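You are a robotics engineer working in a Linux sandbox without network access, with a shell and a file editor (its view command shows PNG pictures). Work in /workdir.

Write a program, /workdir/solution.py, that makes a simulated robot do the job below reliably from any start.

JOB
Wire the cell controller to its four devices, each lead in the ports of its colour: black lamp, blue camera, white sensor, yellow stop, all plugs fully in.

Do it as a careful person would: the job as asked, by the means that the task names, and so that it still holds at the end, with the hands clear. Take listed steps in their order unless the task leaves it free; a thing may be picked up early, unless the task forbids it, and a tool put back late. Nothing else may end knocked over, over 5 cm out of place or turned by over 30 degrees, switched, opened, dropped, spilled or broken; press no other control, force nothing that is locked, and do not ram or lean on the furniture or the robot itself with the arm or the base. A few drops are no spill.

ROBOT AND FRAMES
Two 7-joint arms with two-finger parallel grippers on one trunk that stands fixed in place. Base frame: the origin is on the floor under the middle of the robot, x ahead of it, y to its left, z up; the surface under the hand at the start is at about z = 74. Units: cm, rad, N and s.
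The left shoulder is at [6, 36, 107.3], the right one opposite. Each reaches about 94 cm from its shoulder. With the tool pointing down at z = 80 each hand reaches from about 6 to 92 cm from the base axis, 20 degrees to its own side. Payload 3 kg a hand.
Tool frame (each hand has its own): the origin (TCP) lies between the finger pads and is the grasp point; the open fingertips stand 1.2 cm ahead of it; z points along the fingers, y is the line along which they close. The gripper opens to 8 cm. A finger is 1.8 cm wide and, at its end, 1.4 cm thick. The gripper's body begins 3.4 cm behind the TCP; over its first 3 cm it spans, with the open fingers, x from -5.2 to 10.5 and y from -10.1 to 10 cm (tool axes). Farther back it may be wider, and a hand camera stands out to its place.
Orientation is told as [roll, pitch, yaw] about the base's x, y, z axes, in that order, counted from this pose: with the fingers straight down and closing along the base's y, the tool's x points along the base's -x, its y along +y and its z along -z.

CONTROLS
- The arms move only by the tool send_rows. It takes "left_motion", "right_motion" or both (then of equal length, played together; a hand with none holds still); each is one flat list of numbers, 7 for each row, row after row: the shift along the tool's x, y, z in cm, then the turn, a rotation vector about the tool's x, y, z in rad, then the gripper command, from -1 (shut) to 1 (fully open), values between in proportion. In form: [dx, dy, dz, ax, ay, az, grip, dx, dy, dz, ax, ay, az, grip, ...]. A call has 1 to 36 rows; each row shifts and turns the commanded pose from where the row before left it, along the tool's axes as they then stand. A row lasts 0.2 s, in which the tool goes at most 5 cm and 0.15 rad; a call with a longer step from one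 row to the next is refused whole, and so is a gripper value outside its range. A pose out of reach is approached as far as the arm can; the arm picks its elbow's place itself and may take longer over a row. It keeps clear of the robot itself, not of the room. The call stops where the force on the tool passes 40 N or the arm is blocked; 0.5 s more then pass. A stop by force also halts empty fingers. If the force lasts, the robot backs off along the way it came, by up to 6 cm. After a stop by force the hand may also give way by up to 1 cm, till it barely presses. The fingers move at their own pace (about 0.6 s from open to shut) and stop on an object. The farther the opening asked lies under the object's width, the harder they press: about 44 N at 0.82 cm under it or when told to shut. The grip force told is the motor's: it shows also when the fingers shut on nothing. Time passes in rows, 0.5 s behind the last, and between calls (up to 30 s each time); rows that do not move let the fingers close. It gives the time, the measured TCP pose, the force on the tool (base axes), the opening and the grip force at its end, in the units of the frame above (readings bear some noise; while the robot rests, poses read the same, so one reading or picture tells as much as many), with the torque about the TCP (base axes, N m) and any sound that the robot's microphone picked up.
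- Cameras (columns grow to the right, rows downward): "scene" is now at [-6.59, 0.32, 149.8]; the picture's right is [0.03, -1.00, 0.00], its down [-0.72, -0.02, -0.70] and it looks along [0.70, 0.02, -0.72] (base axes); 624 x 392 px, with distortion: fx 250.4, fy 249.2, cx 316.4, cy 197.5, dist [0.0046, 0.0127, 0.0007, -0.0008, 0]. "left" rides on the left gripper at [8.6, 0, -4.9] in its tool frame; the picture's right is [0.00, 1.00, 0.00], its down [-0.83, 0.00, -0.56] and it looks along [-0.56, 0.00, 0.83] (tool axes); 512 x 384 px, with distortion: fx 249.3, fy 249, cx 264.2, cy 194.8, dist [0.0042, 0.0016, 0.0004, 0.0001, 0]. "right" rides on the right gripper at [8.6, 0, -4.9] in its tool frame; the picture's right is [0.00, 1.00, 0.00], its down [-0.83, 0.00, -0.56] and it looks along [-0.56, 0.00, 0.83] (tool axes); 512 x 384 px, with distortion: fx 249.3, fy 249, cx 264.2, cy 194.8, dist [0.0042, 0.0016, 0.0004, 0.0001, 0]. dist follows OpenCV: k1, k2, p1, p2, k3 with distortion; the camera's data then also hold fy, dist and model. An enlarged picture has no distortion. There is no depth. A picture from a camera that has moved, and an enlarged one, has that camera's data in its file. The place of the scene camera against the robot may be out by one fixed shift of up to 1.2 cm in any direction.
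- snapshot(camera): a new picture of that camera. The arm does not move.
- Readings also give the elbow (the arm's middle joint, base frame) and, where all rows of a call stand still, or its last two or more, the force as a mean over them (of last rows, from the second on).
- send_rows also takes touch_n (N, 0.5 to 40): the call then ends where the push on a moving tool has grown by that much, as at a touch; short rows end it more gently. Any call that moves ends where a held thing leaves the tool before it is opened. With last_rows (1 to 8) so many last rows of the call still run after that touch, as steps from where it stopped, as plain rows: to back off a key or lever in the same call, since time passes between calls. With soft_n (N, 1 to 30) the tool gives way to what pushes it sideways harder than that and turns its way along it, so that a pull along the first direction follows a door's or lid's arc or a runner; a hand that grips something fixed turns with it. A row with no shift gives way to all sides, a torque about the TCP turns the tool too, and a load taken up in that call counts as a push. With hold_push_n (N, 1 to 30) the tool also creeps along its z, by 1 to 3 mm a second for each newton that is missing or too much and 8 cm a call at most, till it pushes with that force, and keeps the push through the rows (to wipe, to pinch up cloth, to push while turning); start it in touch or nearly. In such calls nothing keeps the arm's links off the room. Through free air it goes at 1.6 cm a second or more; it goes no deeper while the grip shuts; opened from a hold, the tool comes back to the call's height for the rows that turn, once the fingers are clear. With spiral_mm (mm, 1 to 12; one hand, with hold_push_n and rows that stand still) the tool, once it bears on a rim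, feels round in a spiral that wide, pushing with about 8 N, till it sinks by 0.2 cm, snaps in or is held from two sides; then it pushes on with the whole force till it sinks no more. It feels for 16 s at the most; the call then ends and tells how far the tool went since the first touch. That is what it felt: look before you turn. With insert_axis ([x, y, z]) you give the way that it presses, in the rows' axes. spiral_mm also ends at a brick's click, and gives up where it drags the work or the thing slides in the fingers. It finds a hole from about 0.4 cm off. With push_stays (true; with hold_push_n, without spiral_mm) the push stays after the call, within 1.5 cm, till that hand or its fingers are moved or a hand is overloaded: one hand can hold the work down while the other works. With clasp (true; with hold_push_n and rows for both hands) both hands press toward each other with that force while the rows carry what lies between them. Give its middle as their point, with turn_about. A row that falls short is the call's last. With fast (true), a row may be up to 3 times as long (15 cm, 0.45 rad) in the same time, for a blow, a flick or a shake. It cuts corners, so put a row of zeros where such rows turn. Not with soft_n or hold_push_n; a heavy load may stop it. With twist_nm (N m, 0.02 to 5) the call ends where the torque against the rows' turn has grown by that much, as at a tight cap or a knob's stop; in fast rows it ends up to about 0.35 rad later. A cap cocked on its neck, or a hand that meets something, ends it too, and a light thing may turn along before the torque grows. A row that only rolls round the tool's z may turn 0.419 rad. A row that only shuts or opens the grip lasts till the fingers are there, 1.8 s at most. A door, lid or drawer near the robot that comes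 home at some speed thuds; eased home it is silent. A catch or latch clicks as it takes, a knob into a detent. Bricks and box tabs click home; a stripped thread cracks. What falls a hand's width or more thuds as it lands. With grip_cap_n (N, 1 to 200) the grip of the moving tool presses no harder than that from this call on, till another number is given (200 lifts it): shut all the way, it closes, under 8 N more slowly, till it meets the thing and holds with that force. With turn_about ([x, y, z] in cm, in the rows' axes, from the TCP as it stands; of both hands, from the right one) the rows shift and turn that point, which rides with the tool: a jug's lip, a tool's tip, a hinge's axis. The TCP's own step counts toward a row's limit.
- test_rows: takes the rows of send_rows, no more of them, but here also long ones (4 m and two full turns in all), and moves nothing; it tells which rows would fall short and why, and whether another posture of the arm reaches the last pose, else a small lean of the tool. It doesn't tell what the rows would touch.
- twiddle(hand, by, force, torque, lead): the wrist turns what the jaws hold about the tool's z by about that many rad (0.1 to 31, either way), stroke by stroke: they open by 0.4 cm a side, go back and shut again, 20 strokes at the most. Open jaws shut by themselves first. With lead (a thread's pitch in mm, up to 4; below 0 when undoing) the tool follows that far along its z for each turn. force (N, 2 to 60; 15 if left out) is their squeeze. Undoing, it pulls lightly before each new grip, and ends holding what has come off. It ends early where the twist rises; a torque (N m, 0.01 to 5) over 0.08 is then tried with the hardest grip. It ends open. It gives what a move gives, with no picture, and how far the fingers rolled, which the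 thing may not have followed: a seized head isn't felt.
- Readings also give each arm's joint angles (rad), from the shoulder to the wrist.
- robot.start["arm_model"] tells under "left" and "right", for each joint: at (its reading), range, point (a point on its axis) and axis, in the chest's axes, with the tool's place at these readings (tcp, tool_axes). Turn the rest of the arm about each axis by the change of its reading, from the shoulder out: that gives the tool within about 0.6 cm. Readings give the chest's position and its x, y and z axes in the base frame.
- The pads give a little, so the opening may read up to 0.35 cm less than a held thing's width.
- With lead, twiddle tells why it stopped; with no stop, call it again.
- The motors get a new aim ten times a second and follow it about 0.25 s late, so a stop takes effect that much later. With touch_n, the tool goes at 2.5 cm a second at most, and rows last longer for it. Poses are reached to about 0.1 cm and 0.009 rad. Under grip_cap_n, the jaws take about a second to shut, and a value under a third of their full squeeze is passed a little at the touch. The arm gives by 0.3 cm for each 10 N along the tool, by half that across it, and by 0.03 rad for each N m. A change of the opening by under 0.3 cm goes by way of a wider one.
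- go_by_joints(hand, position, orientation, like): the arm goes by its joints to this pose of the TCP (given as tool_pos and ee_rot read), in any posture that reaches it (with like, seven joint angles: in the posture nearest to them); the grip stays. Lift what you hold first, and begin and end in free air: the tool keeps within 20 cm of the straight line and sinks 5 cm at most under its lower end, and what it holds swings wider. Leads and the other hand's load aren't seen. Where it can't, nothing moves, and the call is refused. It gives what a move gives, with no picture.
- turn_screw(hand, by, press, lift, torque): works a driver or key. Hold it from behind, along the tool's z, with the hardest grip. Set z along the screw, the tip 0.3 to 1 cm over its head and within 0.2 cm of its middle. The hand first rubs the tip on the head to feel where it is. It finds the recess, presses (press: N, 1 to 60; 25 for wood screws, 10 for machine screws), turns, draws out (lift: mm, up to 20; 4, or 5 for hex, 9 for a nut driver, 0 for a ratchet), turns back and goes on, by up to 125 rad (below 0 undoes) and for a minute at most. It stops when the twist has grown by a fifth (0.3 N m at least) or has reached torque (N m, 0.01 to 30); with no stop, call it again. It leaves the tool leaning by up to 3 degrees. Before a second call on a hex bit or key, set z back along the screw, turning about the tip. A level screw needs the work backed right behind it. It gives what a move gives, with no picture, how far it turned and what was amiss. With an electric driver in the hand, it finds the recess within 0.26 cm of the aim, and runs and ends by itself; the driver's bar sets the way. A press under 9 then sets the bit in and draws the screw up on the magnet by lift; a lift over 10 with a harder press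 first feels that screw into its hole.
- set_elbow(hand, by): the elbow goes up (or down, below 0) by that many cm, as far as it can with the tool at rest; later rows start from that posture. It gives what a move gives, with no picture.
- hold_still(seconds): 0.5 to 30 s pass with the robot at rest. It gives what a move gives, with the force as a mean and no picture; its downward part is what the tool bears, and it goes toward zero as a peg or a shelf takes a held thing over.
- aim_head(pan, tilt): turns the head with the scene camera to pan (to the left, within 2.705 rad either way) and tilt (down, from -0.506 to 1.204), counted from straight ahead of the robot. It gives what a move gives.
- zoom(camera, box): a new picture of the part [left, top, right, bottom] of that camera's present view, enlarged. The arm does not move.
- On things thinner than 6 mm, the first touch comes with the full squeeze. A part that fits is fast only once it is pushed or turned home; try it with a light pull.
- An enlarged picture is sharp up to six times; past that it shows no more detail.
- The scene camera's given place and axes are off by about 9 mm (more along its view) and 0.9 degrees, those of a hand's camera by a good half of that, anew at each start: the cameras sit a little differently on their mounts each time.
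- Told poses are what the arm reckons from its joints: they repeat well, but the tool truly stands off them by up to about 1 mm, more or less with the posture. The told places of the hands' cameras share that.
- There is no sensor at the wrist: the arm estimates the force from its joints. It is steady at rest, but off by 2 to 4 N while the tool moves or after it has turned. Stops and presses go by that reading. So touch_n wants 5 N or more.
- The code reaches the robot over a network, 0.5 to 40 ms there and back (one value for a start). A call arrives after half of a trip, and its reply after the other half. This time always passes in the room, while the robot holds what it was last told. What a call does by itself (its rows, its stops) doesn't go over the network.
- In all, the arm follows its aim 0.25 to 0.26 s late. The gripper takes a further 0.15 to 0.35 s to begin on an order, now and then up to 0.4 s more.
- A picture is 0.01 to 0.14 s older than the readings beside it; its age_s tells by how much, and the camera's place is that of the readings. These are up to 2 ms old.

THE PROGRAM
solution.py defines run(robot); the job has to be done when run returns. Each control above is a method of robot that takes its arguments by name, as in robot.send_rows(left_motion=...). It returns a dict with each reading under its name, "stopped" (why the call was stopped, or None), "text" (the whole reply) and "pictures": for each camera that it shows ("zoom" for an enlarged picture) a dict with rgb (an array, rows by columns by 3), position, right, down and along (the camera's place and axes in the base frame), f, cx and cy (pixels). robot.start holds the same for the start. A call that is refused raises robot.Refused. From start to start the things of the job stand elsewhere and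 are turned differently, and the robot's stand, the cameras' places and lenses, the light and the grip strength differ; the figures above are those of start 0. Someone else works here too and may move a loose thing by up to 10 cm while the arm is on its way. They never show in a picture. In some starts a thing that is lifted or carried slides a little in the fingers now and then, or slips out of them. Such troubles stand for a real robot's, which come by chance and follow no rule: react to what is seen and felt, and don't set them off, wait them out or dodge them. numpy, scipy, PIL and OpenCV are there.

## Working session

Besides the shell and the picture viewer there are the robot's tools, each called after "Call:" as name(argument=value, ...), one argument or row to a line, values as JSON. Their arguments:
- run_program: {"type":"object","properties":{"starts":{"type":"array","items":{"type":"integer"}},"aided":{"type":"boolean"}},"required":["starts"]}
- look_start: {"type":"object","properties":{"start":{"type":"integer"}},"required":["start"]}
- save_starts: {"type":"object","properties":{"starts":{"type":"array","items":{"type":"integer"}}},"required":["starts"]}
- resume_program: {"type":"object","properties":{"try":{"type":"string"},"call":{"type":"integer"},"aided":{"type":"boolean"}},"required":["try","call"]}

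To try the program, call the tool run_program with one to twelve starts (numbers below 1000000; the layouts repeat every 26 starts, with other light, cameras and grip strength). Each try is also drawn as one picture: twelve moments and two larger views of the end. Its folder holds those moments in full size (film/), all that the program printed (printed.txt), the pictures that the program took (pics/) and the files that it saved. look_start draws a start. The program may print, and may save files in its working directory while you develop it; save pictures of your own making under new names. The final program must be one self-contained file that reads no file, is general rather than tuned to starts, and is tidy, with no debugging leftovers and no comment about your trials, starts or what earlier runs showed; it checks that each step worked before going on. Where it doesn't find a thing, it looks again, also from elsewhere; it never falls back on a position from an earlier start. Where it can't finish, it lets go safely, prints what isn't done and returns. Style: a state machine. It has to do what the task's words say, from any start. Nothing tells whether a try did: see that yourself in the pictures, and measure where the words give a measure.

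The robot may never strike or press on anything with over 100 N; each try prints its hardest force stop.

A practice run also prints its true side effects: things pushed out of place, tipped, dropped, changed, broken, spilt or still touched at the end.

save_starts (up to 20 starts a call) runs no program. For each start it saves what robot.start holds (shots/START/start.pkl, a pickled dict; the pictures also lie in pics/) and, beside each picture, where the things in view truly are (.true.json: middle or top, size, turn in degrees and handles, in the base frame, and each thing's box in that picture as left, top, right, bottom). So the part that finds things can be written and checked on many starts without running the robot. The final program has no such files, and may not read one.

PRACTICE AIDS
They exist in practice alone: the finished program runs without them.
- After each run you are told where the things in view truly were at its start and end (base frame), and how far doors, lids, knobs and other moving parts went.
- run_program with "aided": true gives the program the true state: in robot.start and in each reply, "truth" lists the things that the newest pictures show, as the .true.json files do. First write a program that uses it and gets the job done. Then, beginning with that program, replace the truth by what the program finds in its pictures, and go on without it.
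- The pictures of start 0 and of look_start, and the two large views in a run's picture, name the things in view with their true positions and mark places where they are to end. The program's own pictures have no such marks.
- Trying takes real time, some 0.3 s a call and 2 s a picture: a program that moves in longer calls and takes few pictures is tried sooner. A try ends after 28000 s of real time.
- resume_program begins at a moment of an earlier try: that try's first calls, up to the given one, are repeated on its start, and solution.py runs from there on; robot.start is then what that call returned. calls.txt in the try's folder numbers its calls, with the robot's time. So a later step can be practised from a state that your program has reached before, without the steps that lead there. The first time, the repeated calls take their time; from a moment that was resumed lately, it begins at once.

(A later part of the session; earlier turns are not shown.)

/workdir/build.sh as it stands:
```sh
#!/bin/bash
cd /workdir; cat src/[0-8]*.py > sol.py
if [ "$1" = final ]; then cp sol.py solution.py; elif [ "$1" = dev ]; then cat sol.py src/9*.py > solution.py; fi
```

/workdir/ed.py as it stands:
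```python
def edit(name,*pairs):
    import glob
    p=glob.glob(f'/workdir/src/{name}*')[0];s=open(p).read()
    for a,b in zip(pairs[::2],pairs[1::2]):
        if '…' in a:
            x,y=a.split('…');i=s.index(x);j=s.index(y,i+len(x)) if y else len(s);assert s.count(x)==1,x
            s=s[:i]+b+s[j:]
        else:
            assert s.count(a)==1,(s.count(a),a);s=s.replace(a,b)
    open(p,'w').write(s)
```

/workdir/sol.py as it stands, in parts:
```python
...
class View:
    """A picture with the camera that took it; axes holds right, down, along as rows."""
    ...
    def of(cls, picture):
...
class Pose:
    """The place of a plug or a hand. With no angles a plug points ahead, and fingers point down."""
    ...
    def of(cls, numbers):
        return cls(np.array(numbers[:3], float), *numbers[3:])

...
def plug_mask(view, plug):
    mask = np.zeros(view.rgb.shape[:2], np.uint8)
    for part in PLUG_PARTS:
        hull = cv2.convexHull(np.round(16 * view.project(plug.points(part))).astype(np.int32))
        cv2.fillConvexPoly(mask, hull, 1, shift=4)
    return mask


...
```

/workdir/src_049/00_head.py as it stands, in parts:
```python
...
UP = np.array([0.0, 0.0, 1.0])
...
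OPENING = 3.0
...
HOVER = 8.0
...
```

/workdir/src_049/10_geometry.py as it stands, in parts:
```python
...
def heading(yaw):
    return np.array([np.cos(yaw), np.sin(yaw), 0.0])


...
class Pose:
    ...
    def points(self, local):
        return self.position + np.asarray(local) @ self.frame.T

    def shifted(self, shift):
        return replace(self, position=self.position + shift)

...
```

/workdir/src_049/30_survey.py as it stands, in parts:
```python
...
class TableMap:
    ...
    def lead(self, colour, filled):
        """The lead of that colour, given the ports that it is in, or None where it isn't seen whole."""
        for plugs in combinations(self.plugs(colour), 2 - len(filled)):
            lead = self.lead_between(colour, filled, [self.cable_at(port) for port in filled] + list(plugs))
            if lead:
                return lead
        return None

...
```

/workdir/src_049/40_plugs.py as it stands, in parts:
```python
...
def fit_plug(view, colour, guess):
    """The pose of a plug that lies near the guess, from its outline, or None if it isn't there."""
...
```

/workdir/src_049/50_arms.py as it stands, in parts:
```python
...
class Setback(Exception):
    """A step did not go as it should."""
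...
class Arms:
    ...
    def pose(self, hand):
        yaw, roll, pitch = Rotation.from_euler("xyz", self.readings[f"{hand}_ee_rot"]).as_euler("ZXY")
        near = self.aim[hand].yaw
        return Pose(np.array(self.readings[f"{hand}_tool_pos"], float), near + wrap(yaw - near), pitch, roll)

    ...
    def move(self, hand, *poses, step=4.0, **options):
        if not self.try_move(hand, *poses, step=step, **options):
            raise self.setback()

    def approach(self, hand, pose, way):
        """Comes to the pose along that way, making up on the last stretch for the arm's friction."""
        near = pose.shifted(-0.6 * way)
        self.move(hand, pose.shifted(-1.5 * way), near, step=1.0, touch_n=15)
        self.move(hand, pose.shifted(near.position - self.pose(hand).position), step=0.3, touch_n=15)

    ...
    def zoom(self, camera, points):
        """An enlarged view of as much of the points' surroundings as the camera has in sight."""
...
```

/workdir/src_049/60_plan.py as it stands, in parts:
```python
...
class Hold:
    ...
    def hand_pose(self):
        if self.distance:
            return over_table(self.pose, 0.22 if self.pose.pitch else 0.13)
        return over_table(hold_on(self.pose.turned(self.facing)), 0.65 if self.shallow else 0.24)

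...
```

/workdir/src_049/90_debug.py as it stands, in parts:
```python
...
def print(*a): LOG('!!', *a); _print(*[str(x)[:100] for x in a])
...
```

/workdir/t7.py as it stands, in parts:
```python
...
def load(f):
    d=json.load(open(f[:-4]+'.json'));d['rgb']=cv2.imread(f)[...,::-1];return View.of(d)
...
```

```bash
cd /workdir && cat src/60_plan.py
```

```text
# ---------------------------------------------------------------- planning

# Corners of a hand in its own frame (ahead, left, up): body, the box on it, camera and fingertips.
HAND_CORNERS = np.array([(x, side * y, z) for side in (-1, 1) for x, y, z in (
    (2.1, 10.2, 3.4), (-2.1, 10.2, 3.4), (5.2, 3.0, 4.5), (-9.5, 2.2, 4.9), (-11.1, 2.2, 7.0),
    (0.9, 2.9, -1.2), (-0.9, 2.9, -1.2))])
FINGER_SPAN = np.array([-1, 1]) * (OPENING / 2 + FINGER_THICKNESS)


def hold_on(plug):
    """The hand's pose that grips a plug."""
    return replace(plug, position=plug.points(GRIP_OFFSET), pitch=plug.pitch + GRIP_PITCH)


def home_pose(port, row):
    """The hand's pose that grips the plug in a port."""
    return hold_on(Pose(port.position - PLUG_HALF[0] * heading(row.yaw), row.yaw))


def lifted(pose):
    """The hand's pose raised, and a little toward the cable to give it slack."""
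    return pose.shifted(HOVER * UP - 2 * heading(pose.yaw))


def drawn_back(pose):
    """The hand's pose drawn back along its fingers."""
    return pose.shifted(HOVER * pose.frame[:, 2])


def over_table(pose, gap):
    """The hand's pose raised or lowered until its lowest corner is that far above the table."""
    return pose.shifted((TABLE_Z + gap - pose.points(HAND_CORNERS)[:, 2].min()) * UP)


def spread(poses, apart, gap):
    """The poses of the hands at the two ends of a lead, each moved outward and set that far above the table."""
    return {hand: over_table(pose.shifted(-apart * heading(pose.yaw)), gap) for hand, pose in poses.items()}


def hands_for(side):
    """The hands, that on this side (left above 0) first."""
    return sorted(HANDS, key=lambda hand: -HANDS[hand] * side)


def handy_yaw(hand, yaw):
    """The same direction within the hand's range: a wrist turns farther inward than outward."""
    return wrap(yaw + 1.2 * HANDS[hand]) - 1.2 * HANDS[hand]


def strains_wrist(hand, pose):
    """Whether the pose takes the last joint so far past its stop that the whole arm has to twist."""
    ahead, left = pose.points([0.0, 0.0, WRIST_LENGTH])[:2] - SHOULDER * (1, HANDS[hand])
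    return not WRIST_RANGE[0] < HANDS[hand] * (pose.yaw - np.arctan2(left, ahead)) < WRIST_RANGE[1]


def patch(pose, along, across):
    """A grid of points on the table under a pose, spanning those two ranges of its axes."""
    grid = product(np.arange(along[0], along[1] + 0.2, 0.4), np.arange(across[0], across[1] + 0.2, 0.4), [0.0])
    return Pose(pose.position, pose.yaw).points(list(grid))


@dataclass
class Hold:
    """A way to take a lead: by the plug at one end, or by the cable some way from that plug."""
    lead: Lead
    end: int
    distance: float
    pose: Pose              # of the plug or the piece of cable
    shallow: bool = False   # with the fingertips above the cables that lie beside the plug
    facing: float = 0.0     # the hand's yaw against the plug's

    @property
    def hand_pose(self):
        if self.distance:
            return over_table(self.pose, 0.22 if self.pose.pitch else 0.13)
        return over_table(hold_on(self.pose.turned(self.facing)), 0.65 if self.shallow else 0.24)

    def turned_to(self, yaw):
        return replace(self, pose=replace(self.pose, yaw=yaw))

    def moved_with(self, plug):
        """The same hold once the plug has that pose, with the cable straight behind it."""
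        return replace(self, pose=plug.shifted(-self.distance * heading(plug.yaw)))


@dataclass
class Step:
    """What to do next, with which hand, and where the hand takes hold and goes."""
    kind: str
    hand: str
    hold: Hold
    poses: list
    port: Port = None
    partner: "Step" = None      # what the other hand does, if both are needed
    begun: bool = False

    @property
    def awkward(self):
        return any(strains_wrist(self.hand, pose) for pose in (self.hold.hand_pose, self.poses[-1]))

    def repeats(self, other):
        """Whether it starts like an earlier step that got no hold there, or is that step all over again."""
        same_hold = self.hold.lead.colour == other.hold.lead.colour and self.hold.pose.is_near(other.hold.pose, 2.5)
        same_way = len(self.poses) == len(other.poses) and self.poses[-1].is_near(other.poses[-1], 3.0)
        return same_hold and (same_way or not other.begun)


class Planner:
    """Works out the steps worth taking from how the leads lie, the best first."""

    def __init__(self, row, ports, leads, history):
        self.row, self.ports, self.leads, self.history = row, ports, leads, history
        self.other_plugs, self.others = {}, {}
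        for lead in leads:
            others = [other for other in leads if other is not lead]
            plugs = [np.full((1, 3), 1e3)]
            for other in others:
                for plug in map(other.plug, other.loose_ends):
                    plugs += [patch(plug, (-1.4, 1.4), (-0.8, 0.8)),
                              patch(plug, (1.2, 1.2 + TIP_LENGTH[other.colour]), (0, 0))]
            self.other_plugs[lead] = cKDTree(np.concatenate(plugs)[:, :2])
            self.others[lead] = cKDTree(np.concatenate(plugs + [other.line for other in others])[:, :2])

    def room(self, lead, points, plugs_only=False):
        """How far the nearest other lead is from these points."""
        others = (self.other_plugs if plugs_only else self.others)[lead]
        return others.query(points[..., :2])[0].min(-1) - CABLE_RADIUS

    def finger_room(self, lead, plug, shallow=False):
        return self.room(lead, patch(plug, (-2.0, 0.4), FINGER_SPAN), plugs_only=shallow)

    def device_gap(self, pose):
        """How far a hand stays from the devices and from the plugs that are in them."""
        depth, side, _ = self.row.local(pose.points(HAND_CORNERS)).T
        beside = any(port.filled and side.min() - 2 < self.row.side(port.position) < side.max() + 2
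                     for port in self.ports)
        return min(-depth.max(), -depth[HAND_CORNERS[:, 2] < 4].max() - 7 if beside else np.inf)

    def depths(self, lead):
        return self.row.local(lead.line)[:, 0]

    def done_to(self, lead):
        return [step for step in self.history if step.begun and step.hold.lead.colour == lead.colour]

    def times(self, lead, *kinds):
        return sum(step.kind in kinds for step in self.done_to(lead))

    def free_ports(self, lead):
        return [port for port in self.ports if port.colour == lead.colour and not port.filled]

    def outward(self, lead):
        """The side on which the lead's device stands."""
        return np.sign(sum(self.row.side(port.position) for port in self.ports if port.colour == lead.colour))

    def in_lane(self, lead, lane):
        off = np.abs(self.depths(lead) - lane)
        return max(off[0], off[-1], off.max() - 2.5) < LANE_LEEWAY

    def free_lane(self, lead, depths):
        """The first of these depths along which the lead can lie well clear of the others."""
        depths = np.array(depths)
        lanes = self.row.point(depths[:, None], np.arange(-WORK_SIDE + 10, WORK_SIDE - 10), 0.0)
        crowding = (np.maximum(5.5 - self.room(lead, lanes[:, :, None]), 0) ** 2).mean(1)
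        return depths[np.argmin(crowding + 0.1 * np.abs(depths - depths[0]))]

    def plug_hold(self, lead, end, shallow=False, facing=0.0):
        hold = Hold(lead, end, 0.0, lead.plug(end), shallow, facing)
        free = self.finger_room(lead, hold.pose.turned(facing), shallow) > 0 and self.device_gap(hold.hand_pose) > 0.7
        return hold if free and (lead.whole or end == 0) else None

    def cable_hold(self, lead, end):
        for index, (point, yaw) in enumerate(zip(lead.from_end(end), lead.yaws(end))):
            hold = Hold(lead, end, index * LINE_STEP, Pose(point, wrap(yaw)))
            if (4 <= hold.distance <= 18 and self.device_gap(hold.hand_pose) > 0.7
                    and self.room(lead, patch(hold.pose, (-1.2, 1.2), FINGER_SPAN)) > 0):
                return hold
        return None

    def holds(self, lead, *ends):
        """The ways to take those ends of the lead, the best first."""
        holds = [self.plug_hold(lead, end) or self.plug_hold(lead, end, shallow=True) for end in ends]
        holds += [self.cable_hold(lead, end) for end in ends]
        return sorted(filter(None, holds), key=lambda hold: 10 if hold.shallow else hold.distance)

    def turn_to(self, lead, end, port):
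        """How far the plug must turn to face the port so that its cable hangs in a plain loop."""
        yaws, other = lead.yaws(end), lead.ports[1 - end]
        if other is None:
            return wrap(self.row.yaw - yaws[0])
        bend = yaws[0] - yaws[-1] + wrap(yaws[-1] - self.row.yaw - np.pi)
        return np.pi * np.sign(other.position[1] - port.position[1]) - bend

    def steps(self):
        """The steps to try; awkward ones and those that have come to nothing before go last."""
        return sorted(self.all_steps(), key=lambda step: step.awkward + sum(map(step.repeats, self.history)) // 2)

    def all_steps(self):
        """A lead that is half in is finished; of the others, all but one go to wait in lanes before that is begun."""
        waiting = [lead for lead in self.leads if len(lead.loose_ends) == 2]
        covers = {lead: sum(map(lead.lies_under, self.leads)) for lead in waiting}
        movable = [lead for lead in waiting if self.times(lead, "carry", "draw_out", "straighten") < MOST_MOVES]
        for lead in self.leads:
            if len(lead.loose_ends) == 1:
                for other in filter(lead.lies_under, movable):
                    yield from self.lay_out(other, self.free_lane(other, LANES))
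                yield from self.plug_in(lead)
                yield from self.bring_round(lead)
        for lead, other in product(waiting, waiting):
            if lead.lies_under(other) and other.lies_under(lead) and self.times(lead, "draw_out") >= 2:
                yield from self.plug_in(lead)       # the port will hold it while the other is pulled off it
        astray = [lead for lead in movable if not any(self.in_lane(lead, lane) for lane in LANES)]
        if len(astray) > 1:
            for lead in sorted(astray, key=lambda lead: (sum(map(lead.lies_under, astray)), self.depths(lead).min())):
                yield from self.lay_out(lead, self.free_lane(lead, LANES))
        for lead in sorted(waiting, key=lambda lead: (lead not in astray, covers[lead], -self.depths(lead).mean())):
            lane = self.free_lane(lead, FRONT_LANES)
            if [step.kind for step in self.done_to(lead)[-2:]] == ["tip_over"] * 2:
                yield from self.straighten(lead, lane)      # a kink can keep it from rolling over
            tidy = self.lay_out(lead, lane)
            ready = lead not in movable or not covers[lead] and all(self.plug_hold(lead, end) for end in (0, 1))
            yield from chain(self.plug_in(lead), tidy) if ready else chain(tidy, self.plug_in(lead))

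    def plug_in(self, lead):
        """Outer plug first, into the device; then the inner one, into the controller."""
        outward = self.outward(lead)
        ports = sorted(self.free_ports(lead), key=lambda port: -outward * port.position[1])
        ends = sorted(lead.loose_ends, key=lambda end: -outward * lead.from_end(end)[0, 1])
        for end, port in zip(ends, ports):
            hold, home = self.plug_hold(lead, end), home_pose(port, self.row)
            for hand in hands_for(outward) if hold else ():
                yield Step("plug_in", hand, hold.turned_to(self.row.yaw - self.turn_to(lead, end, port)),
                           [home.shifted(4 * UP - 9 * heading(self.row.yaw)), home], port)

    def carry(self, hold, plug, turn_by=None):
        """Steps that take a hold to where it lies when the plug has that pose."""
        if turn_by is None:
            turn_by = wrap(plug.yaw - hold.pose.yaw)
        for hand in hands_for(hold.pose.position[1] + plug.position[1]):
            for yaw in sorted({hold.pose.yaw, handy_yaw(hand, hold.pose.yaw)}, key=abs):
                goal = hold.moved_with(plug).turned_to(yaw + turn_by)
                yield Step("carry", hand, hold.turned_to(yaw), [goal.hand_pose])

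    def lay_out(self, lead, lane):
        """Steps that bring the lead nearer to lying stretched along the lane at that depth, its worse end first."""
        depths, sides, _ = self.row.local(lead.line[[0, -1]]).T
        ways = (1, -1) if sides[0] > sides[1] else (-1, 1)
        if not lead.whole or any(map(lead.lies_under, self.leads)):
            yield from self.draw_out(lead, max(lane, LANES[1]), ways)
        folded = np.ptp(sides) < LEAD_LENGTH / 2
        faults = [2 if folded or off > 6 else int(off > LANE_LEEWAY or not self.plug_hold(lead, end))
                  for end, off in enumerate(np.abs(depths - lane))]
        if not any(faults):
            yield from self.straighten(lead, lane)
        for fault in (2, 1, 0):
            ends = [end for end in np.argsort(-depths if fault else np.abs(sides)) if faults[end] == fault]
            for hold in self.holds(lead, *ends):
                way, other = ways[hold.end], 1 - hold.end
                if 0 < faults[other] <= fault:
                    side = np.clip(way * sides[hold.end], LEAD_LENGTH / 2 - 4, LEAD_LENGTH / 2 + 10)
                else:
                    pull = 7.0 if faults[other] else 1.5
                    side = np.clip(way * sides[other] + LEAD_LENGTH + pull, LEAD_LENGTH / 2 - 8, WORK_SIDE - 4)
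                place = self.row.point(lane, way * side, PLUG_HALF[2])
                for yaw in (1.5, 1.15):
                    yield from self.carry(hold, Pose(place, self.row.yaw + way * yaw))
            for end in reversed(ends):
                yield from self.rake(lead, end)

    def draw_out(self, lead, lane, ways):
        """Steps that pull a lead up and out from under others by one end, and trail it down along the lane."""
        holds = [hold for hold in self.holds(lead, 0, 1) if hold.distance < 7]     # farther in, the cable would kink
        anchored = next((other for other in self.leads if other.ports[0] and lead.lies_under(other)), None)
        if anchored:
            ways = [-self.outward(anchored)] * 2
            holds.sort(key=lambda hold: hold.end != lead.end_alongside(anchored))
        for hold in holds:
            way, hanging = ways[hold.end], LEAD_LENGTH - hold.distance
            plug = Pose(self.row.point(lane, way * (WORK_SIDE - 4), PLUG_HALF[2]), self.row.yaw + way * 1.5)
            above = self.row.point(-LOOP_DEPTH, self.row.side(hold.pose.position) / 2, hanging - 8)
            away = [self.row.point(-30.0, way * (WORK_SIDE + 4), hanging)] if anchored else []
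            for hand, (spare, side) in product(hands_for(way), ((4, -7), (0, 3))):
                start = hold.turned_to(handy_yaw(hand, hold.pose.yaw))
                top = self.row.point(lane, way * side, hanging + spare)
                yield Step("draw_out", hand, start, [Pose(above, start.pose.yaw / 2, -0.7),
                                                     *(Pose(point, plug.yaw, -0.7) for point in (*away, top)),
                                                     hold.moved_with(plug).hand_pose])

    def straighten(self, lead, lane):
        """The step that pulls the kinks out of a lead. The hands face each other, which keeps the elbows apart."""
        sides, steps = self.row.side(lead.line[[0, -1]]), []
        for (hand, way), end in zip(HANDS.items(), np.argsort(-sides)):
            hold = self.plug_hold(lead, end, False, -way * np.pi) or self.plug_hold(lead, end, True, -way * np.pi)
            plug = Pose(self.row.point(lane, way * LEAD_LENGTH / 2, PLUG_HALF[2]), self.row.yaw + way * np.pi / 2)
            if hold and abs(hold.pose.yaw - plug.yaw) < np.pi / 2:
                steps.append(Step("straighten", hand, hold, [hold.moved_with(plug).hand_pose]))
        if len(steps) == 2 and np.ptp(sides) > 0.7 * LEAD_LENGTH and not any(map(lead.lies_under, self.leads)):
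            yield replace(steps[0], partner=steps[1])

    def bring_round(self, lead):
        """Steps that swing the last plug of a lead, at full stretch, to an open place on the side of its port."""
        (end,), (port,) = lead.loose_ends, self.free_ports(lead)
        anchor = at_height(lead.ports[1 - end].position - 8 * heading(self.row.yaw), TABLE_Z + PLUG_HALF[2])
        yaws = self.row.yaw + np.sign(port.position[1] - anchor[1]) * np.arange(1.7, 2.5, 0.03)
        places = [Pose(anchor + (lead.length - 9.5) * heading(yaw), yaw) for yaw in yaws]
        plug = max(places, key=lambda place: min(self.finger_room(lead, place), self.device_gap(hold_on(place)), 3.0))
        for hold in self.holds(lead, end):
            whole_turn = None if hold.distance else self.turn_to(lead, end, port) + plug.yaw - self.row.yaw
            yield from self.carry(hold, plug, whole_turn)
            if whole_turn:
                yield from self.carry(hold, plug, whole_turn / 2)
        yield from self.rake(lead, end)

    def rake(self, lead, end):
        """Steps that set the shut fingers down behind the cable and draw it away from the devices."""
        options, back = [], -heading(self.row.yaw)
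        for index, (point, yaw) in list(enumerate(zip(lead.from_end(end), lead.yaws(end))))[8:-12:2]:
            slope = min(abs(np.tan(yaw - self.row.yaw + np.pi / 2)), 2.0)
            for behind in (1.5, 1.0, 0.6):
                start = over_table(Pose(point - (behind + FINGER_THICKNESS * slope) * back, self.row.yaw, -0.55), 0.22)
                depth = self.row.local(start.position)[0]
                stroke = max(16 + depth, 4)
                if depth > LANES[-1] and self.device_gap(start) > 0.3:
                    crowded = self.room(lead, patch(start, (-0.6, 0.6), (-1.4, 1.4))) < 0.1
                    sweeps = self.room(lead, patch(start, (-stroke - 2, 0), (-1.4, 1.4))) < 0.1
                    cost = index * LINE_STEP + 12 * slope - 15 * behind + 30 * crowded + 20 * sweeps
                    finish = over_table(Pose(start.position + stroke * back, self.row.yaw, -0.35), 0.22)
                    options.append((cost, Hold(lead, end, index * LINE_STEP, start), finish))
        if options:
            _, hold, finish = min(options, key=lambda option: option[0])
            for hand in hands_for(hold.pose.position[1]):
                yield Step("rake", hand, hold, [finish])
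```

```bash
cd /workdir && cat src/70_job.py src/90_debug.py
```

```text
# ---------------------------------------------------------------- the job

PARKED = {hand: Pose(np.array([50.0, 44.0 * side, 104.0]), pitch=-0.2) for hand, side in HANDS.items()}

# Where the hands go, ahead and to either side, if the ports don't show from where they start.
SEARCH_PLACES = ((55, 18), (55, 30), (50, 12))

# Where a hand's camera looks at the ports from: depth, side, height, and the hand's yaw, pitch, roll.
CALIBRATION_VIEWS = ((-16, 0, 23, 0, 0.05, 0), (-18, -11, 15, 0.6, -0.4, 0.25), (-19, 0, 11, 0, -0.55, 0),
                     (-18, 11, 15, -0.6, -0.4, -0.25), (-28, 0, 17, 0, -0.45, 0))


class Job:
    """The state machine: each state is a method that does its work and returns the next state.

    find_ports -> calibrate_hands -> calibrate_head -> survey -> choose_step
    choose_step -> rake -> survey
    choose_step -> take_hold -> carry, straighten or plug_in (-> tip_over) -> let_go -> survey
    choose_step -> press_home, for each plug -> survey
    choose_step -> report
    a setback in any state -> put_back -> let_go
    """

    def __init__(self, robot):
        self.robot, self.arms = robot, Arms(robot)
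        self.ports, self.row, self.leads = [], None, []
        self.step, self.history = None, []
        self.tries = Counter()

    def run(self):
        state = self.find_ports
        while state:
            try:
                state = state()
            except (Setback, self.robot.Refused) as trouble:
                print(f"{state.__name__}: {trouble}")
                self.tries["setback"] += 1
                state = self.put_back if self.tries["setback"] < 2 * MOST_STEPS else self.report

    # States that look and decide.

    def find_ports(self):
        views = [self.arms.snapshot(hand) for hand in HANDS]
        self.ports = spot_ports(views)
        for ahead, side in SEARCH_PLACES:
            if len(self.ports) < BRIGHT_PORTS:
                self.arms.move_both({hand: Pose(np.array([ahead, side * way, TABLE_Z + 22]), pitch=-0.1)
                                     for hand, way in HANDS.items()})
                views += [self.arms.snapshot(hand) for hand in HANDS]
                self.ports = spot_ports(views)
        found = len(self.ports) == BRIGHT_PORTS
        return self.calibrate_hands if found and self.tries["calibration"] < MOST_CALIBRATIONS else self.report

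    def calibrate_hands(self):
        self.tries["calibration"] += 1
        row = row_through([port.position for port in self.ports if port.colour in ("blue", "white")])
        apart, shots = 13 + 3 * self.tries["calibration"], []
        for depth, side, height, *angles in CALIBRATION_VIEWS:
            self.arms.move_cameras({hand: Pose(row.point(depth, side + apart * way, height), *angles)
                                    for hand, way in HANDS.items()})
            shots += [(hand, self.arms.snapshot(hand)) for hand in HANDS]
        result = calibrate(shots, self.ports)
        self.park()
        if result is None:
            return self.find_ports
        errors, self.ports = result
        self.arms.errors.update(errors)
        self.row = row_through([port.position for port in self.ports])
        return self.calibrate_head

    def calibrate_head(self):
        halves = [self.row.point(0.0, way * np.array([-6, WORK_SIDE + 1]), PORT_HEIGHT) for way in HANDS.values()]
        error = head_camera_error([self.arms.zoom("scene", half) for half in halves], self.row, self.ports)
        if error is not None:
            self.arms.errors["scene"] = error
        return self.survey

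    def survey(self):
        """Finds the leads, with the hands' cameras if the head's isn't calibrated or doesn't show them all."""
        found = dict.fromkeys(COLOURS)
        for look in (self.head_views, self.hand_views) if self.arms.errors["scene"].any() else (self.hand_views,):
            table = TableMap(look(), self.row)
            for colour in COLOURS:
                found[colour] = found[colour] or table.lead(colour, list(filter(table.cable_at, self.filled(colour))))
            if all(found.values()):
                break
        for colour in COLOURS:
            if not found[colour] and len(self.filled(colour)) < 2:
                found[colour] = table.part_of_lead(colour, self.filled(colour))
        self.leads = [lead for lead in found.values() if lead]
        for lead, port in product(self.leads, self.ports):
            if port.colour == lead.colour:
                port.filled = port in lead.ports
        return self.choose_step

    def choose_step(self):
        planner = Planner(self.row, self.ports, self.leads, self.history)
        self.step = next(filter(self.in_reach, planner.steps()), None) if len(self.history) < MOST_STEPS else None
        if self.step is None:
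            return self.press_home if self.to_press() else self.report
        self.history.append(self.step)
        for port in self.ports:
            port.pressed = False
        return self.rake if self.step.kind == "rake" else self.take_hold

    def report(self):
        missing = [port.colour for port in self.ports if not (port.filled and port.pressed)]
        if self.row is None:
            print("Not done: the ports were not found, so no lead is plugged in.")
        elif missing:
            print(f"Not done: these plugs are not fully in: {', '.join(missing)}.")
        else:
            print("All eight plugs are in.")

    # States that handle a lead.

    def rake(self):
        hand, start, (finish,) = self.step.hand, self.step.hold.pose, self.step.poses
        ahead = heading(self.row.yaw)
        self.arms.opening[hand] = 0.1
        self.arms.move(hand, start.shifted(HOVER * UP - 3 * ahead), start.shifted(2.5 * UP - ahead))
        self.arms.approach(hand, start, -UP)
        self.arms.move(hand, finish, finish.shifted(HOVER * UP + ahead), step=1.5)
        self.arms.opening[hand] = OPENING
        return self.survey

    def take_hold(self):
        for step in filter(None, (self.step, self.step.partner)):
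            self.reach_for(step.hand, step.hold)
            if not (self.arms.grip_cable if step.hold.distance else self.arms.grip_plug)(step.hand):
                raise Setback(f"the fingers did not shut on the {step.hold.lead.colour} lead alone")
        self.step.begun = True
        return {"plug_in": self.plug_in, "straighten": self.straighten}.get(self.step.kind, self.carry)

    def carry(self):
        *way, goal = self.step.poses
        with suppress(FellShort):
            self.arms.move(self.step.hand, lifted(self.arms.aim[self.step.hand]), *way, step=2.0)
        self.set_down(goal)
        return self.let_go

    def straighten(self):
        goals = {step.hand: step.poses[-1] for step in (self.step, self.step.partner)}
        self.arms.move_both(spread(self.arms.aim, -1.0, HOVER))
        self.arms.move_both(spread(goals, -2.0, HOVER))
        self.arms.move_both(spread(goals, -1.0, 3.0))
        self.arms.creep_both(spread(goals, 2.5, 3.0))
        self.arms.creep_both(spread(self.arms.aim, -0.15, 0.7))
        return self.let_go

    def plug_in(self):
        hand, port, (way_in, home) = self.step.hand, self.step.port, self.step.poses
        ahead, flat = heading(self.row.yaw), self.arms.gap_within(hand, FLAT_PLUG_GAPS)
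        if not flat and port.colour not in ROUND_TIPS:
            return self.tip_over
        over_plug = self.arms.pose(hand).position[2] - TABLE_Z - PLUG_HALF[2 if flat else 1]
        home = replace(home, position=at_height(home.position, port.position[2] + over_plug + SAG))
        before = home.shifted(-(TIP_LENGTH[port.colour] + 0.6) * ahead)
        self.arms.move(hand, lifted(self.arms.aim[hand]), way_in, before.shifted(-2.5 * ahead), step=2.5)
        self.arms.approach(hand, before, ahead)
        pushes = (self.arms.feel_in, self.arms.push_in) * 2
        snapped = any(self.arms.holds(hand) and push(hand, ahead) for push in pushes)
        port.filled = snapped or not self.arms.holds(hand)      # a lost plug may have stayed in: the survey will tell
        if not snapped:
            raise Setback(f"the {port.colour} plug did not snap in")
        return self.let_go

    def tip_over(self):
        """A flat plug that lies on its edge doesn't fit its port: the lead is twisted till it rolls over."""
        hand, start = self.step.hand, self.arms.aim[self.step.hand]
        self.step.kind = "tip_over"
        self.tries["tip over"] += 1
        for twist in np.roll([TWIST, -TWIST], self.tries["tip over"]):
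            low = over_table(replace(self.clear_of_devices(start, LOOP_DEPTH), roll=twist), 1.0)
            high = replace(low.shifted(16 * UP - 10 * heading(low.yaw)), yaw=low.yaw + twist)
            poses = (lifted(start), replace(high, yaw=low.yaw, roll=0.0), high, low.shifted(4 * UP))
            if self.arms.reaches(hand, *poses, low):
                self.arms.move(hand, *poses, step=2.0)
                self.arms.try_move(hand, low, step=1.0, touch_n=10)
                return self.let_go
        raise Setback(f"the {self.step.port.colour} lead can't be turned over here")

    def press_home(self):
        """A tug can draw a plug back without a sound, so in the end each one is pressed till it goes no deeper."""
        port, ahead = max(self.to_press(), key=lambda port: port.position[1]), heading(self.row.yaw)
        self.tries[port] += 1
        hand, idle = hands_for(self.row.side(port.position))
        self.park(idle)
        pose = home_pose(port, self.row).shifted(SAG * UP - 0.3 * ahead)
        self.arms.opening[hand] = OPENING
        self.arms.move(hand, drawn_back(pose))
        self.arms.approach(hand, pose, -pose.frame[:, 2])
        port.filled = self.arms.grip_plug(hand)
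        if port.filled:
            self.arms.push_in(hand, ahead)
            port.pressed = self.arms.holds(hand) and (self.arms.pose(hand).position - pose.position) @ ahead < 0.5
        self.arms.set_opening(hand, OPENING)
        self.arms.move(hand, drawn_back(self.arms.aim[hand]), step=2.0)
        return self.press_home if port.filled and self.to_press() else self.survey

    def put_back(self):
        """Lays what the hand still holds down where it was taken from."""
        if self.step and self.step.begun and self.step.partner:
            with suppress(Setback, self.robot.Refused):
                self.arms.creep_both(spread(self.arms.aim, 0.0, 1.2))
        elif self.step and self.step.begun and self.arms.holds(self.step.hand):
            hand, place = self.step.hand, self.step.hold.hand_pose
            clear = self.clear_of_devices(self.arms.aim[hand], 8)
            raised = max(clear, over_table(clear, HOVER), key=lambda pose: pose.position[2])
            with suppress(Setback, self.robot.Refused):
                try:
                    self.arms.move(hand, clear, raised, lifted(place), step=1.5)
                except FellShort:
                    self.arms.go_by_joints(hand, lifted(place))
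                self.set_down(place)
        return self.let_go

    def let_go(self):
        for hand in HANDS:
            pose = self.arms.aim[hand]
            if pose.position[2] < TABLE_Z + 2 * HOVER or self.arms.opening[hand] < OPENING:
                self.arms.set_opening(hand, OPENING)
                with suppress(FellShort):
                    self.arms.move(hand, drawn_back(pose), step=2.0)
        return self.survey if self.row else self.find_ports

    # What the states share.

    def filled(self, colour):
        return [port for port in self.ports if port.filled and port.colour == colour]

    def to_press(self):
        return [port for port in self.ports if port.filled and not port.pressed and self.tries[port] < MOST_PRESSES]

    def in_reach(self, step):
        above = step.hold.hand_pose.shifted(HOVER * UP)
        return (self.arms.reaches(step.hand, above, step.hold.hand_pose, above, *step.poses)
                and (step.partner is None or self.in_reach(step.partner)))

    def reach_for(self, hand, hold):
        """Sets the open fingers down around the hold, after a close look if it is a plug."""
        above = hold.hand_pose.shifted(HOVER * UP)
        self.arms.opening[hand] = OPENING
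        self.arms.move(hand, above, above)
        if not hold.distance:
            view = self.arms.zoom(hand, hold.pose.points([(0, -5, 0), (0, 5, 0)]))
            plug = fit_plug(view, hold.lead.colour, hold.pose)
            if plug is None:
                raise Setback(f"the {hold.lead.colour} plug isn't where it was seen")
            hold.pose = plug
        self.arms.move(hand, hold.hand_pose.shifted(2.5 * UP))
        self.arms.approach(hand, hold.hand_pose, -UP)

    def clear_of_devices(self, pose, gap):
        return pose.shifted(-max(self.row.local(pose.position)[0] + gap, 0) * heading(self.row.yaw))

    def set_down(self, pose):
        self.arms.move(self.step.hand, lifted(pose), pose.shifted(1.5 * UP), step=2.5)
        self.arms.try_move(self.step.hand, pose.shifted(0.45 * UP), step=0.4, touch_n=10)

    def park(self, *hands):
        away = {hand: PARKED[hand] for hand in hands or HANDS if not self.arms.is_at(hand, PARKED[hand])}
        if away:
            with suppress(FellShort):
                self.arms.move_both(away)
        for hand, pose in away.items():
            if self.arms.is_wound(hand) or not self.arms.is_at(hand, pose):
                self.arms.go_by_joints(hand, pose)

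    def head_views(self):
        self.park()
        depths, sides = np.meshgrid((-MAP_DEPTH + 2, 2), (-2, WORK_SIDE + 3))
        return [self.arms.zoom("scene", self.row.point(depths, way * sides, 0.0)) for way in HANDS.values()]

    def hand_views(self):
        views = []
        self.park()
        for depth in (-15, -36):
            self.arms.move_cameras({hand: Pose(self.row.point(depth - 9, 25 * way, 42), pitch=0.1)
                                    for hand, way in HANDS.items()})
            views += [self.arms.zoom(hand, self.row.point(depth, way * np.array([-2, MAP_SIDE]), 0.0))
                      for hand, way in HANDS.items()]
        self.park()
        return views


def run(robot):
    Job(robot).run()


# ======== development only
import pickle, time, re
np.set_printoptions(precision=2, suppress=True, linewidth=200)
class Spy:
    def __init__(s, robot):
        s._r = robot; s.start = robot.start; s.Refused = robot.Refused; s.truth = robot.start.get('truth'); s.n = 0; s.t = 0
    def __getattr__(s, name):
        f = getattr(s._r, name)
        def g(**k):
            r = f(**k); s.n += 1
            if r.get('pictures'): s.truth = r.get('truth')
            s.t = r.get('time', s.t)
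            if name == 'go_by_joints': LOG('  fit [ unwind', JOB.arms.readings[k['hand'] + '_joint angles'], r[k['hand'] + '_joint angles'], r['time'] - JOB.arms.readings['time'], r['stopped'])
            if name == 'test_rows' and 'short' in r['text']: LOG('     no reach', r['text'][:130].replace(' would fall short', '').replace('(1 is at the shoulder)', ''))
            if name == 'send_rows' and (r.get('stopped') or r.get('heard') or 'hold_push_n' in k) and not ('hold_push_n' in k and (r.get('heard') == 'snap' or not JOB.step)) and not (k.get('touch_n') in (10, 20) and 'as much as was asked' in str(r.get('stopped'))):
                h = 'left' if 'left_motion' in k else 'right'
                ex = {a: v for a, v in r.items() if not a.startswith(('left_', 'right_', 'chest', 'head')) and not a.startswith(('left ', 'right ', 'stop')) and a not in ('text', 'time', 'stopped', 'truth', 'pictures')}
                LOG('     #%d' % s.n, re.sub(r'stopped in |\(\w+ hand\): |the force on the tool ', '', str(r.get('stopped')))[:45], ex, r[h + '_tool_pos'], r[h + '_force'])
            return r
        return g
_log = open('log.txt', 'w')
def LOG(*a):
    _log.write(' '.join(map(str, a)) + '\n'); _log.flush()
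_print = print
def print(*a): LOG('!!', *a); _print(*[str(x)[:100] for x in a])
def true_plug(colour, near):
    c = [t for t in (SPY.truth or []) if t['name'] == colour + ' plug']
    if not c: return None
    t = min(c, key=lambda t: np.linalg.norm(t['centre'] - near))
    return t
def small(v): return dict(v.__dict__, rgb=v.rgb.astype(np.uint8))
def dump(name, **k): pickle.dump(dict(k, truth=SPY.truth), open('%03d_%s.pkl' % (SPY.n, name), 'wb'))
COL = {'black': (255, 0, 255), 'blue': (0, 255, 255), 'white': (255, 0, 0), 'yellow': (0, 160, 0)}
_TM = TableMap
class TableMap(_TM):
    def __init__(s, views, row):
        super().__init__(views, row); global LASTMAP; LASTMAP = s
        dump('map', views=[small(v) for v in views], row=(row.origin, row.yaw), ports=[p.__dict__ for p in JOB.ports])
def draw_map(job, step):
    m = LASTMAP; im = np.ascontiguousarray(np.clip(m.rgb[::-1, ::-1], 0, 255).astype(np.uint8))
    def P(p):
        d, s, _ = m.row.local(p); return (int(round((m.side.max() - s) / m.PIXEL)), int(round((m.depth.max() - d) / m.PIXEL)))
    for l in job.leads:
        for p in l.line[::4]: cv2.circle(im, P(p), 0, COL[l.colour], 1)
    if step:
        a, b = step.hold.pose.position, step.poses[-1].position
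        cv2.circle(im, P(a), 9, (255, 0, 0), 1); cv2.arrowedLine(im, P(a), P(b), (255, 0, 0), 1, tipLength=.06)
    cv2.putText(im, '#%d %s' % (SPY.n, '%s %s %s %.0f' % (step.kind, step.hold.lead.colour, step.hand, step.hold.distance) if step else 'end'), (3, im.shape[0] - 5), 0, .5, (160, 0, 0), 1)
    cv2.imwrite('map%03d.png' % SPY.n, im[..., ::-1])
_fit = fit_plug
def fit_plug(view, colour, guess):
    t = time.process_time(); p = _fit(view, colour, guess)
    dump('hover', view=small(view), colour=colour, guess=guess.numbers, fit=p and p.numbers)
    tr = true_plug(colour, guess.position); e = ''
    if tr and p:
        y = np.radians(tr['yaw'] + 90); e = 'err %s' % np.r_[(p.position - tr['centre'] + heading(y) * (TIP_LENGTH[colour] - 1) / 2) @ turn('z', y), wrap(p.yaw - y)]
    LOG('     fit', p and p.numbers, 'moved', p and (p.numbers - guess.numbers)[[0, 1, 3]], e, '%.1fs' % (time.process_time() - t))
    return p
def spy_push(name):
    f = getattr(Arms, name)
    def g(s, h, way):
        t = SPY.t; r = f(s, h, way)
        port = JOB.step.port if JOB.step else max(JOB.to_press(), key=lambda port: port.position[1])
        off = s.pose(h).position - home_pose(port, JOB.row).position
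        usual = np.abs(off).max() < .45 and (r and name == 'feel_in' or not JOB.step)
        LOG('     fit [' * bool(usual), '    %s' % name, ('SNAP' if r else 'NO SNAP' if JOB.step else 'press'), off, s.gap(h), s.readings[h + '_force'], '%.0fs' % (SPY.t - t))
        return r
    setattr(Arms, name, g)
spy_push('feel_in'); spy_push('push_in')
_arr = Arms.arrived
def arrived(s, h):
    r = _arr(s, h)
    if not r: LOG('     #%d miss' % SPY.n, s.pose(h).numbers - s.aim[h].numbers, s.readings[h + '_joint angles'], re.findall(r'joint [\d, ]+ at its end', s.readings['text']))
    return r
Arms.arrived = arrived
_so = Arms.set_opening
def set_opening(s, h, o, **k):
    _so(s, h, o, **k)
    if o < 1 and k.get('grip_cap_n') != 10 and not (1.56 < s.gap(h) < 1.69 or .33 < s.gap(h) < .45 and o): LOG('     gap', s.gap(h), 'z', s.pose(h).position[2])
Arms.set_opening = set_opening
def wrapstate(name):
    f = getattr(Job, name)
    def g(s):
        r = f(s)
        if name == 'choose_step':
            st = s.step if r.__name__ in ('rake', 'take_hold') else None
            draw_map(s, st)
            if st: LOG('#%d t=%.0f' % (SPY.n, SPY.t), st.kind, st.hold.lead.colour, st.hand, 'd=%.1f' % st.hold.distance, 'shallow' * st.hold.shallow, st.hold.pose.numbers[[0, 1, 3]], '->', st.poses[-1].numbers[[0, 1, 3]], ' '.join('%s<%s' % (l.colour[2], ''.join(c.colour[2] for c in s.leads if l.lies_under(c))) for l in s.leads if any(map(l.lies_under, s.leads)) and l.loose_ends).translate(str.maketrans('auil', 'KBWY')), '' if len(s.leads) == 4 else 'ONLY %s' % [l.colour for l in s.leads])
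        if name == 'calibrate_head':
            LOG('errors', s.arms.errors); LOG('ports', np.array(sorted([p.position for p in s.ports], key=lambda p: p[1])).T)
        if name in ('tip_over',): LOG('#%d' % SPY.n, name)
        if name == 'survey':
            pickle.dump(dict(errors=s.arms.errors, ports=[p.__dict__ for p in s.ports], n=SPY.n), open('%03d_state.pkl' % SPY.n, 'wb'))
        return r
    g.__name__ = name; setattr(Job, name, g)
for n in ('choose_step', 'calibrate_head', 'survey', 'press_home', 'tip_over'): wrapstate(n)
RESUME = None
MOST_STEPS = 50
def run(robot):
    global SPY, JOB
    SPY = Spy(robot); JOB = Job(SPY)
    if RESUME:
        JOB.arms.errors = {k: np.array(v) for k, v in RESUME['errors'].items()}
        JOB.ports = [Port(**dict(p, position=np.array(p['position']))) for p in RESUME['ports']]
        JOB.row = row_through([p.position for p in JOB.ports]); JOB.find_ports = JOB.let_go
    JOB.run()
    _print('steps', len(JOB.history), 'setbacks', JOB.tries['setback'])
```

```bash
cd /workdir && grep -n -B6 -A2 "fit None" runs/049_start592/log.txt | cut -c1-200 | head -50; ls runs/049_start592/ | grep hover | head -30
```

```text
10-     fit [47.74 26.94 74.7   1.31  0.    0.  ] moved [-0.19 -0.13  0.07]  0.1s
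11-#57 t=80 draw_out black left d=0.0  [62.92 16.07  1.71] -> [45.38 36.38  1.5 ] K<W B<W W<K 
12-     fit [62.76 16.05 74.7   1.81  0.    0.  ] moved [-0.16 -0.02  0.1 ]  0.1s
13-  fit [ unwind [2.26, 0.447, -2.456, 2.567, 0.464, 0.78, -0.529] [-0.265, -0.358, 0.077, 2.592, 0.098, 0.71, -0.264] 5.1000000000000085 None
14-#75 t=118 straighten black left d=0.0  [45.72 37.68  1.38] -> [45.42 24.78 -1.57] W<K Y<KW 
15-     fit [45.67 37.51 74.7   1.39  0.    0.  ] moved [-0.05 -0.17  0.02]  0.1s
16:     fit None moved None  0.1s
17-!! take_hold: the black plug isn't where it was seen
18-#93 t=145 straighten black left d=0.0  [45.92 37.68  1.33] -> [45.42 24.78 -1.57] W<K Y<KW 
19-     fit [45.7 37.5 74.7  1.4  0.   0. ] moved [-0.23 -0.17  0.07]  0.1s
20:     fit None moved None  0.0s
21-!! take_hold: the black plug isn't where it was seen
22-#110 t=171 carry black right d=0.0  [47.52 -6.72 -0.71] -> [ 45.37 -15.23  -1.5 ] W<K Y<KW 
026_hover.pkl
043_hover.pkl
059_hover.pkl
077_hover.pkl
084_hover.pkl
095_hover.pkl
102_hover.pkl
112_hover.pkl
130_hover.pkl
147_hover.pkl
163_hover.pkl
180_hover.pkl
198_hover.pkl
215_hover.pkl
222_hover.pkl
271_hover.pkl
305_hover.pkl
322_hover.pkl
340_hover.pkl
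372_hover.pkl
390_hover.pkl
408_hover.pkl
426_hover.pkl
444_hover.pkl
```

```bash
cd /workdir && cat > /tmp/h.py <<'E'
import pickle, numpy as np, cv2
from sol import *
ims=[]
for n in ('084','102'):
    d=pickle.load(open(f'runs/049_start592/{n}_hover.pkl','rb'))
    v=View(**dict(d['view'],rgb=d['view']['rgb'].astype(np.float32)))
    im=d['view']['rgb'].copy()
    m=plug_mask(v,Pose.of(d['guess']))
    cs,_=cv2.findContours(m,0,1); cv2.drawContours(im,cs,-1,(255,0,0),1)
    ims.append(cv2.resize(im,(512,384))); print(d['guess'])
m=cv2.imread('runs/049_start592/map075.png')[...,::-1]
m=cv2.resize(m,(1024,int(1024*m.shape[0]/m.shape[1])))
cv2.imwrite('v/a.png',np.vstack([np.hstack(ims),m])[...,::-1])
E
PYTHONPATH=. python3 /tmp/h.py
```

```text
Traceback (most recent call last):
  File "/tmp/h.py", line 1, in <module>
    import pickle, numpy as np, cv2
ModuleNotFoundError: No module named 'cv2'
```

View /workdir/v/a.png

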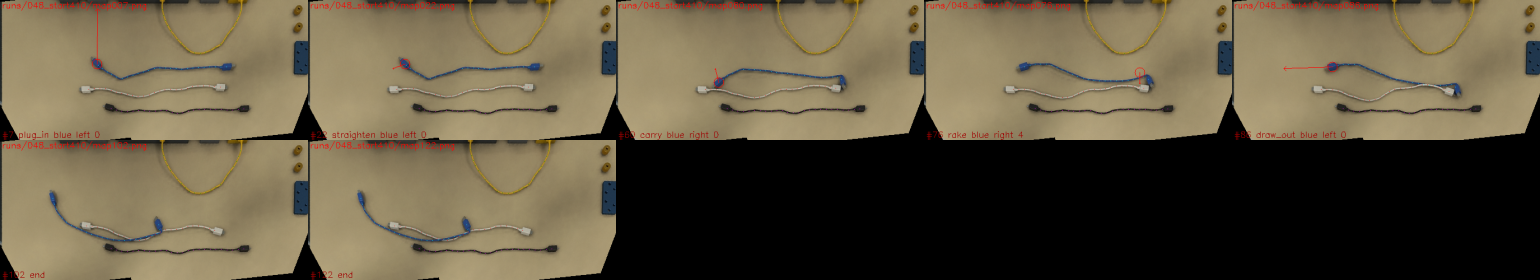

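```bash
cd /workdir && cp /tmp/h.py h592.py && python3 h592.py
```

```text
[47.51972893 -6.72389547 74.7        -0.69907272  0.          0.        ]
[47.51972893 -6.72389547 74.7        -0.71641442  0.          0.        ]
```

View /workdir/v/a.png

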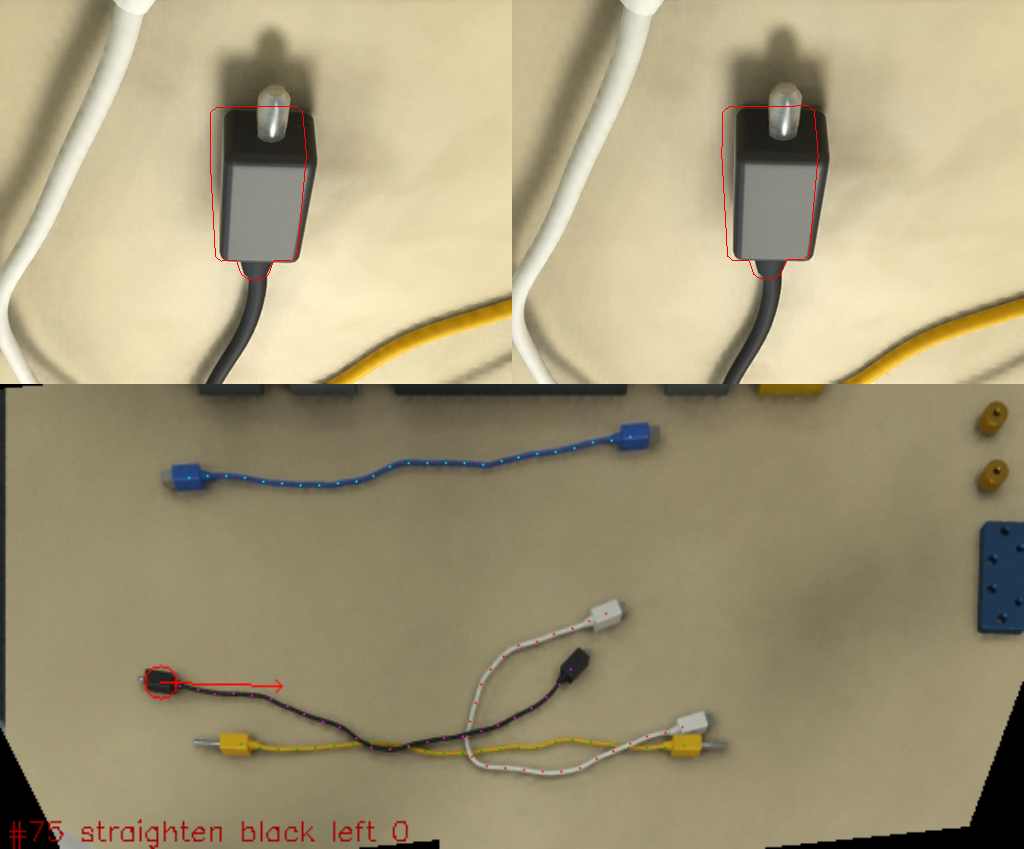

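```bash
cd /workdir && rm h592.py && python3 - <<'E'
from ed import edit
edit('70', '''        above = hold.hand_pose.shifted(HOVER * UP)
        self.arms.opening[hand] = OPENING
        self.arms.move(hand, above, above)
        if not hold.distance:
            view = self.arms.zoom(hand, hold.pose.points([(0, -5, 0), (0, 5, 0)]))
            plug = fit_plug(view, hold.lead.colour, hold.pose)
            if plug is None:
                raise Setback(f"the {hold.lead.colour} plug isn't where it was seen")
            hold.pose = plug
        self.arms.move(hand, hold.hand_pose.shifted(2.5 * UP))
        self.arms.approach(hand, hold.hand_pose, -UP)
''', '''        self.arms.opening[hand] = OPENING
        if hold.distance:
            self.arms.move(hand, hold.hand_pose.shifted(HOVER * UP))
        else:
            hold.pose = self.look_closely(hand, hold)
        self.arms.move(hand, hold.hand_pose.shifted(2.5 * UP))
        self.arms.approach(hand, hold.hand_pose, -UP)

    def look_closely(self, hand, hold):
        """The plug's pose as seen from above it or, since glare can hide it there, from farther back."""
        for back in (0, 6):
            above = hold.hand_pose.shifted(HOVER * UP - back * heading(self.row.yaw))
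            self.arms.move(hand, above, above)
            view = self.arms.zoom(hand, hold.pose.points([(0, -5, 0), (0, 5, 0)]))
            plug = fit_plug(view, hold.lead.colour, hold.pose)
            if plug:
                return plug
        raise Setback(f"the {hold.lead.colour} plug isn't where it was seen")
''')
E
cat rs.py; ls runs/049_start592/*state.pkl | head -6; sed -n 68,78p runs/049_start592/calls.txt | cut -c1-120
```

```text
import sys,pickle,glob,re,os
run,call,steps=sys.argv[1],int(sys.argv[2]),sys.argv[3]
os.system('./build.sh dev')
d=pickle.load(open('runs/%s/%03d_state.pkl'%(run,call),'rb'))
R=dict(errors={k:v.tolist() for k,v in d['errors'].items()},ports=[dict(p,position=p['position'].tolist(),filled=bool(p['filled']),pressed=False) for p in d['ports']])
s=open('solution.py').read().replace('RESUME = None','RESUME = %r'%R)
s=re.sub(r'MOST_STEPS = \d+\ndef run','MOST_STEPS = %s\ndef run'%steps,s);open('solution.py','w').write(s)
runs/049_start592/023_state.pkl
runs/049_start592/040_state.pkl
runs/049_start592/056_state.pkl
runs/049_start592/073_state.pkl
runs/049_start592/091_state.pkl
runs/049_start592/109_state.pkl
68 108.3 s send_rows
69 109.6 s send_rows
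70 113.1 s send_rows
71 118.2 s go_by_joints
72 118.2 s zoom
73 118.3 s zoom
74 119.0 s test_rows
75 119.0 s test_rows
76 122.8 s send_rows
77 122.8 s zoom
78 123.8 s send_rows
```

```bash
cd /workdir && python3 rs.py 049_start592 73 1
```

```text
(no output)
```

Call:
resume_program(
  try="049_start592",
  call=73,
)

```text
start 592: the program ran to its end; ended at 167 s after 34 calls; force stops 0; side effects: none; picture: runs/050_start592/film.png
truly, at the start (base frame, cm): yellow lead middle [49.8, 5.8, 74.3]; yellow plug middle [48.0, 30.7, 74.7], turned 4.0 degrees; yellow plug middle [51.3, -19.1, 74.7], turned -176.0 degrees; blue lead middle [69.6, 10.7, 74.3]; blue plug middle [67.5, 34.7, 74.7], turned 5.0 degrees; blue plug middle [71.9, -13.4, 74.7], turned -175.0 degrees; black lead middle [68.4, -7.2, 74.3]; black plug middle [62.8, 16.1, 74.7], turned 13.0 degrees; black plug middle [73.8, -30.6, 74.7], turned -167.0 degrees; white lead middle [67.4, -1.0, 74.3]; white plug middle [69.6, 22.8, 74.7], turned -5.0 degrees; white plug middle [65.5, -24.9, 74.7], turned 175.0 degrees
truly, at the end (base frame, cm): yellow lead middle [38.9, 5.4, 74.3]; yellow plug middle [39.0, 30.4, 74.7], turned -3.0 degrees; yellow plug middle [38.8, -19.6, 74.7], turned 180.0 degrees; blue lead middle [69.1, 10.6, 74.3]; blue plug middle [67.6, 34.6, 74.7], turned 4.0 degrees; blue plug middle [72.0, -13.4, 74.7], turned -175.0 degrees; black lead middle [45.5, -0.6, 74.4]; black plug middle [45.5, 23.4, 74.7], turned -3.0 degrees; black plug middle [45.5, -24.6, 74.7], turned -179.0 degrees; white lead middle [41.5, -3.3, 74.7]; white plug middle [40.9, -19.1, 74.7], turned 19.0 degrees; white plug middle [52.8, -10.0, 74.8], turned 23.0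 degrees; palm cover middle [57.0, -52.9, 74.4], turned -2.0 degrees; thumb nut middle [67.5, -51.5, 74.7], turned 90.0 degrees; gripper palm middle [55.7, -65.0, 76.0], turned -87.0 degrees; thumb nut middle [73.7, -51.5, 74.7], turned 90.0 degrees
Not done: these plugs are not fully in: white, white, yellow, blue, yellow, blue, black, black.
steps 1 setbacks 0
```

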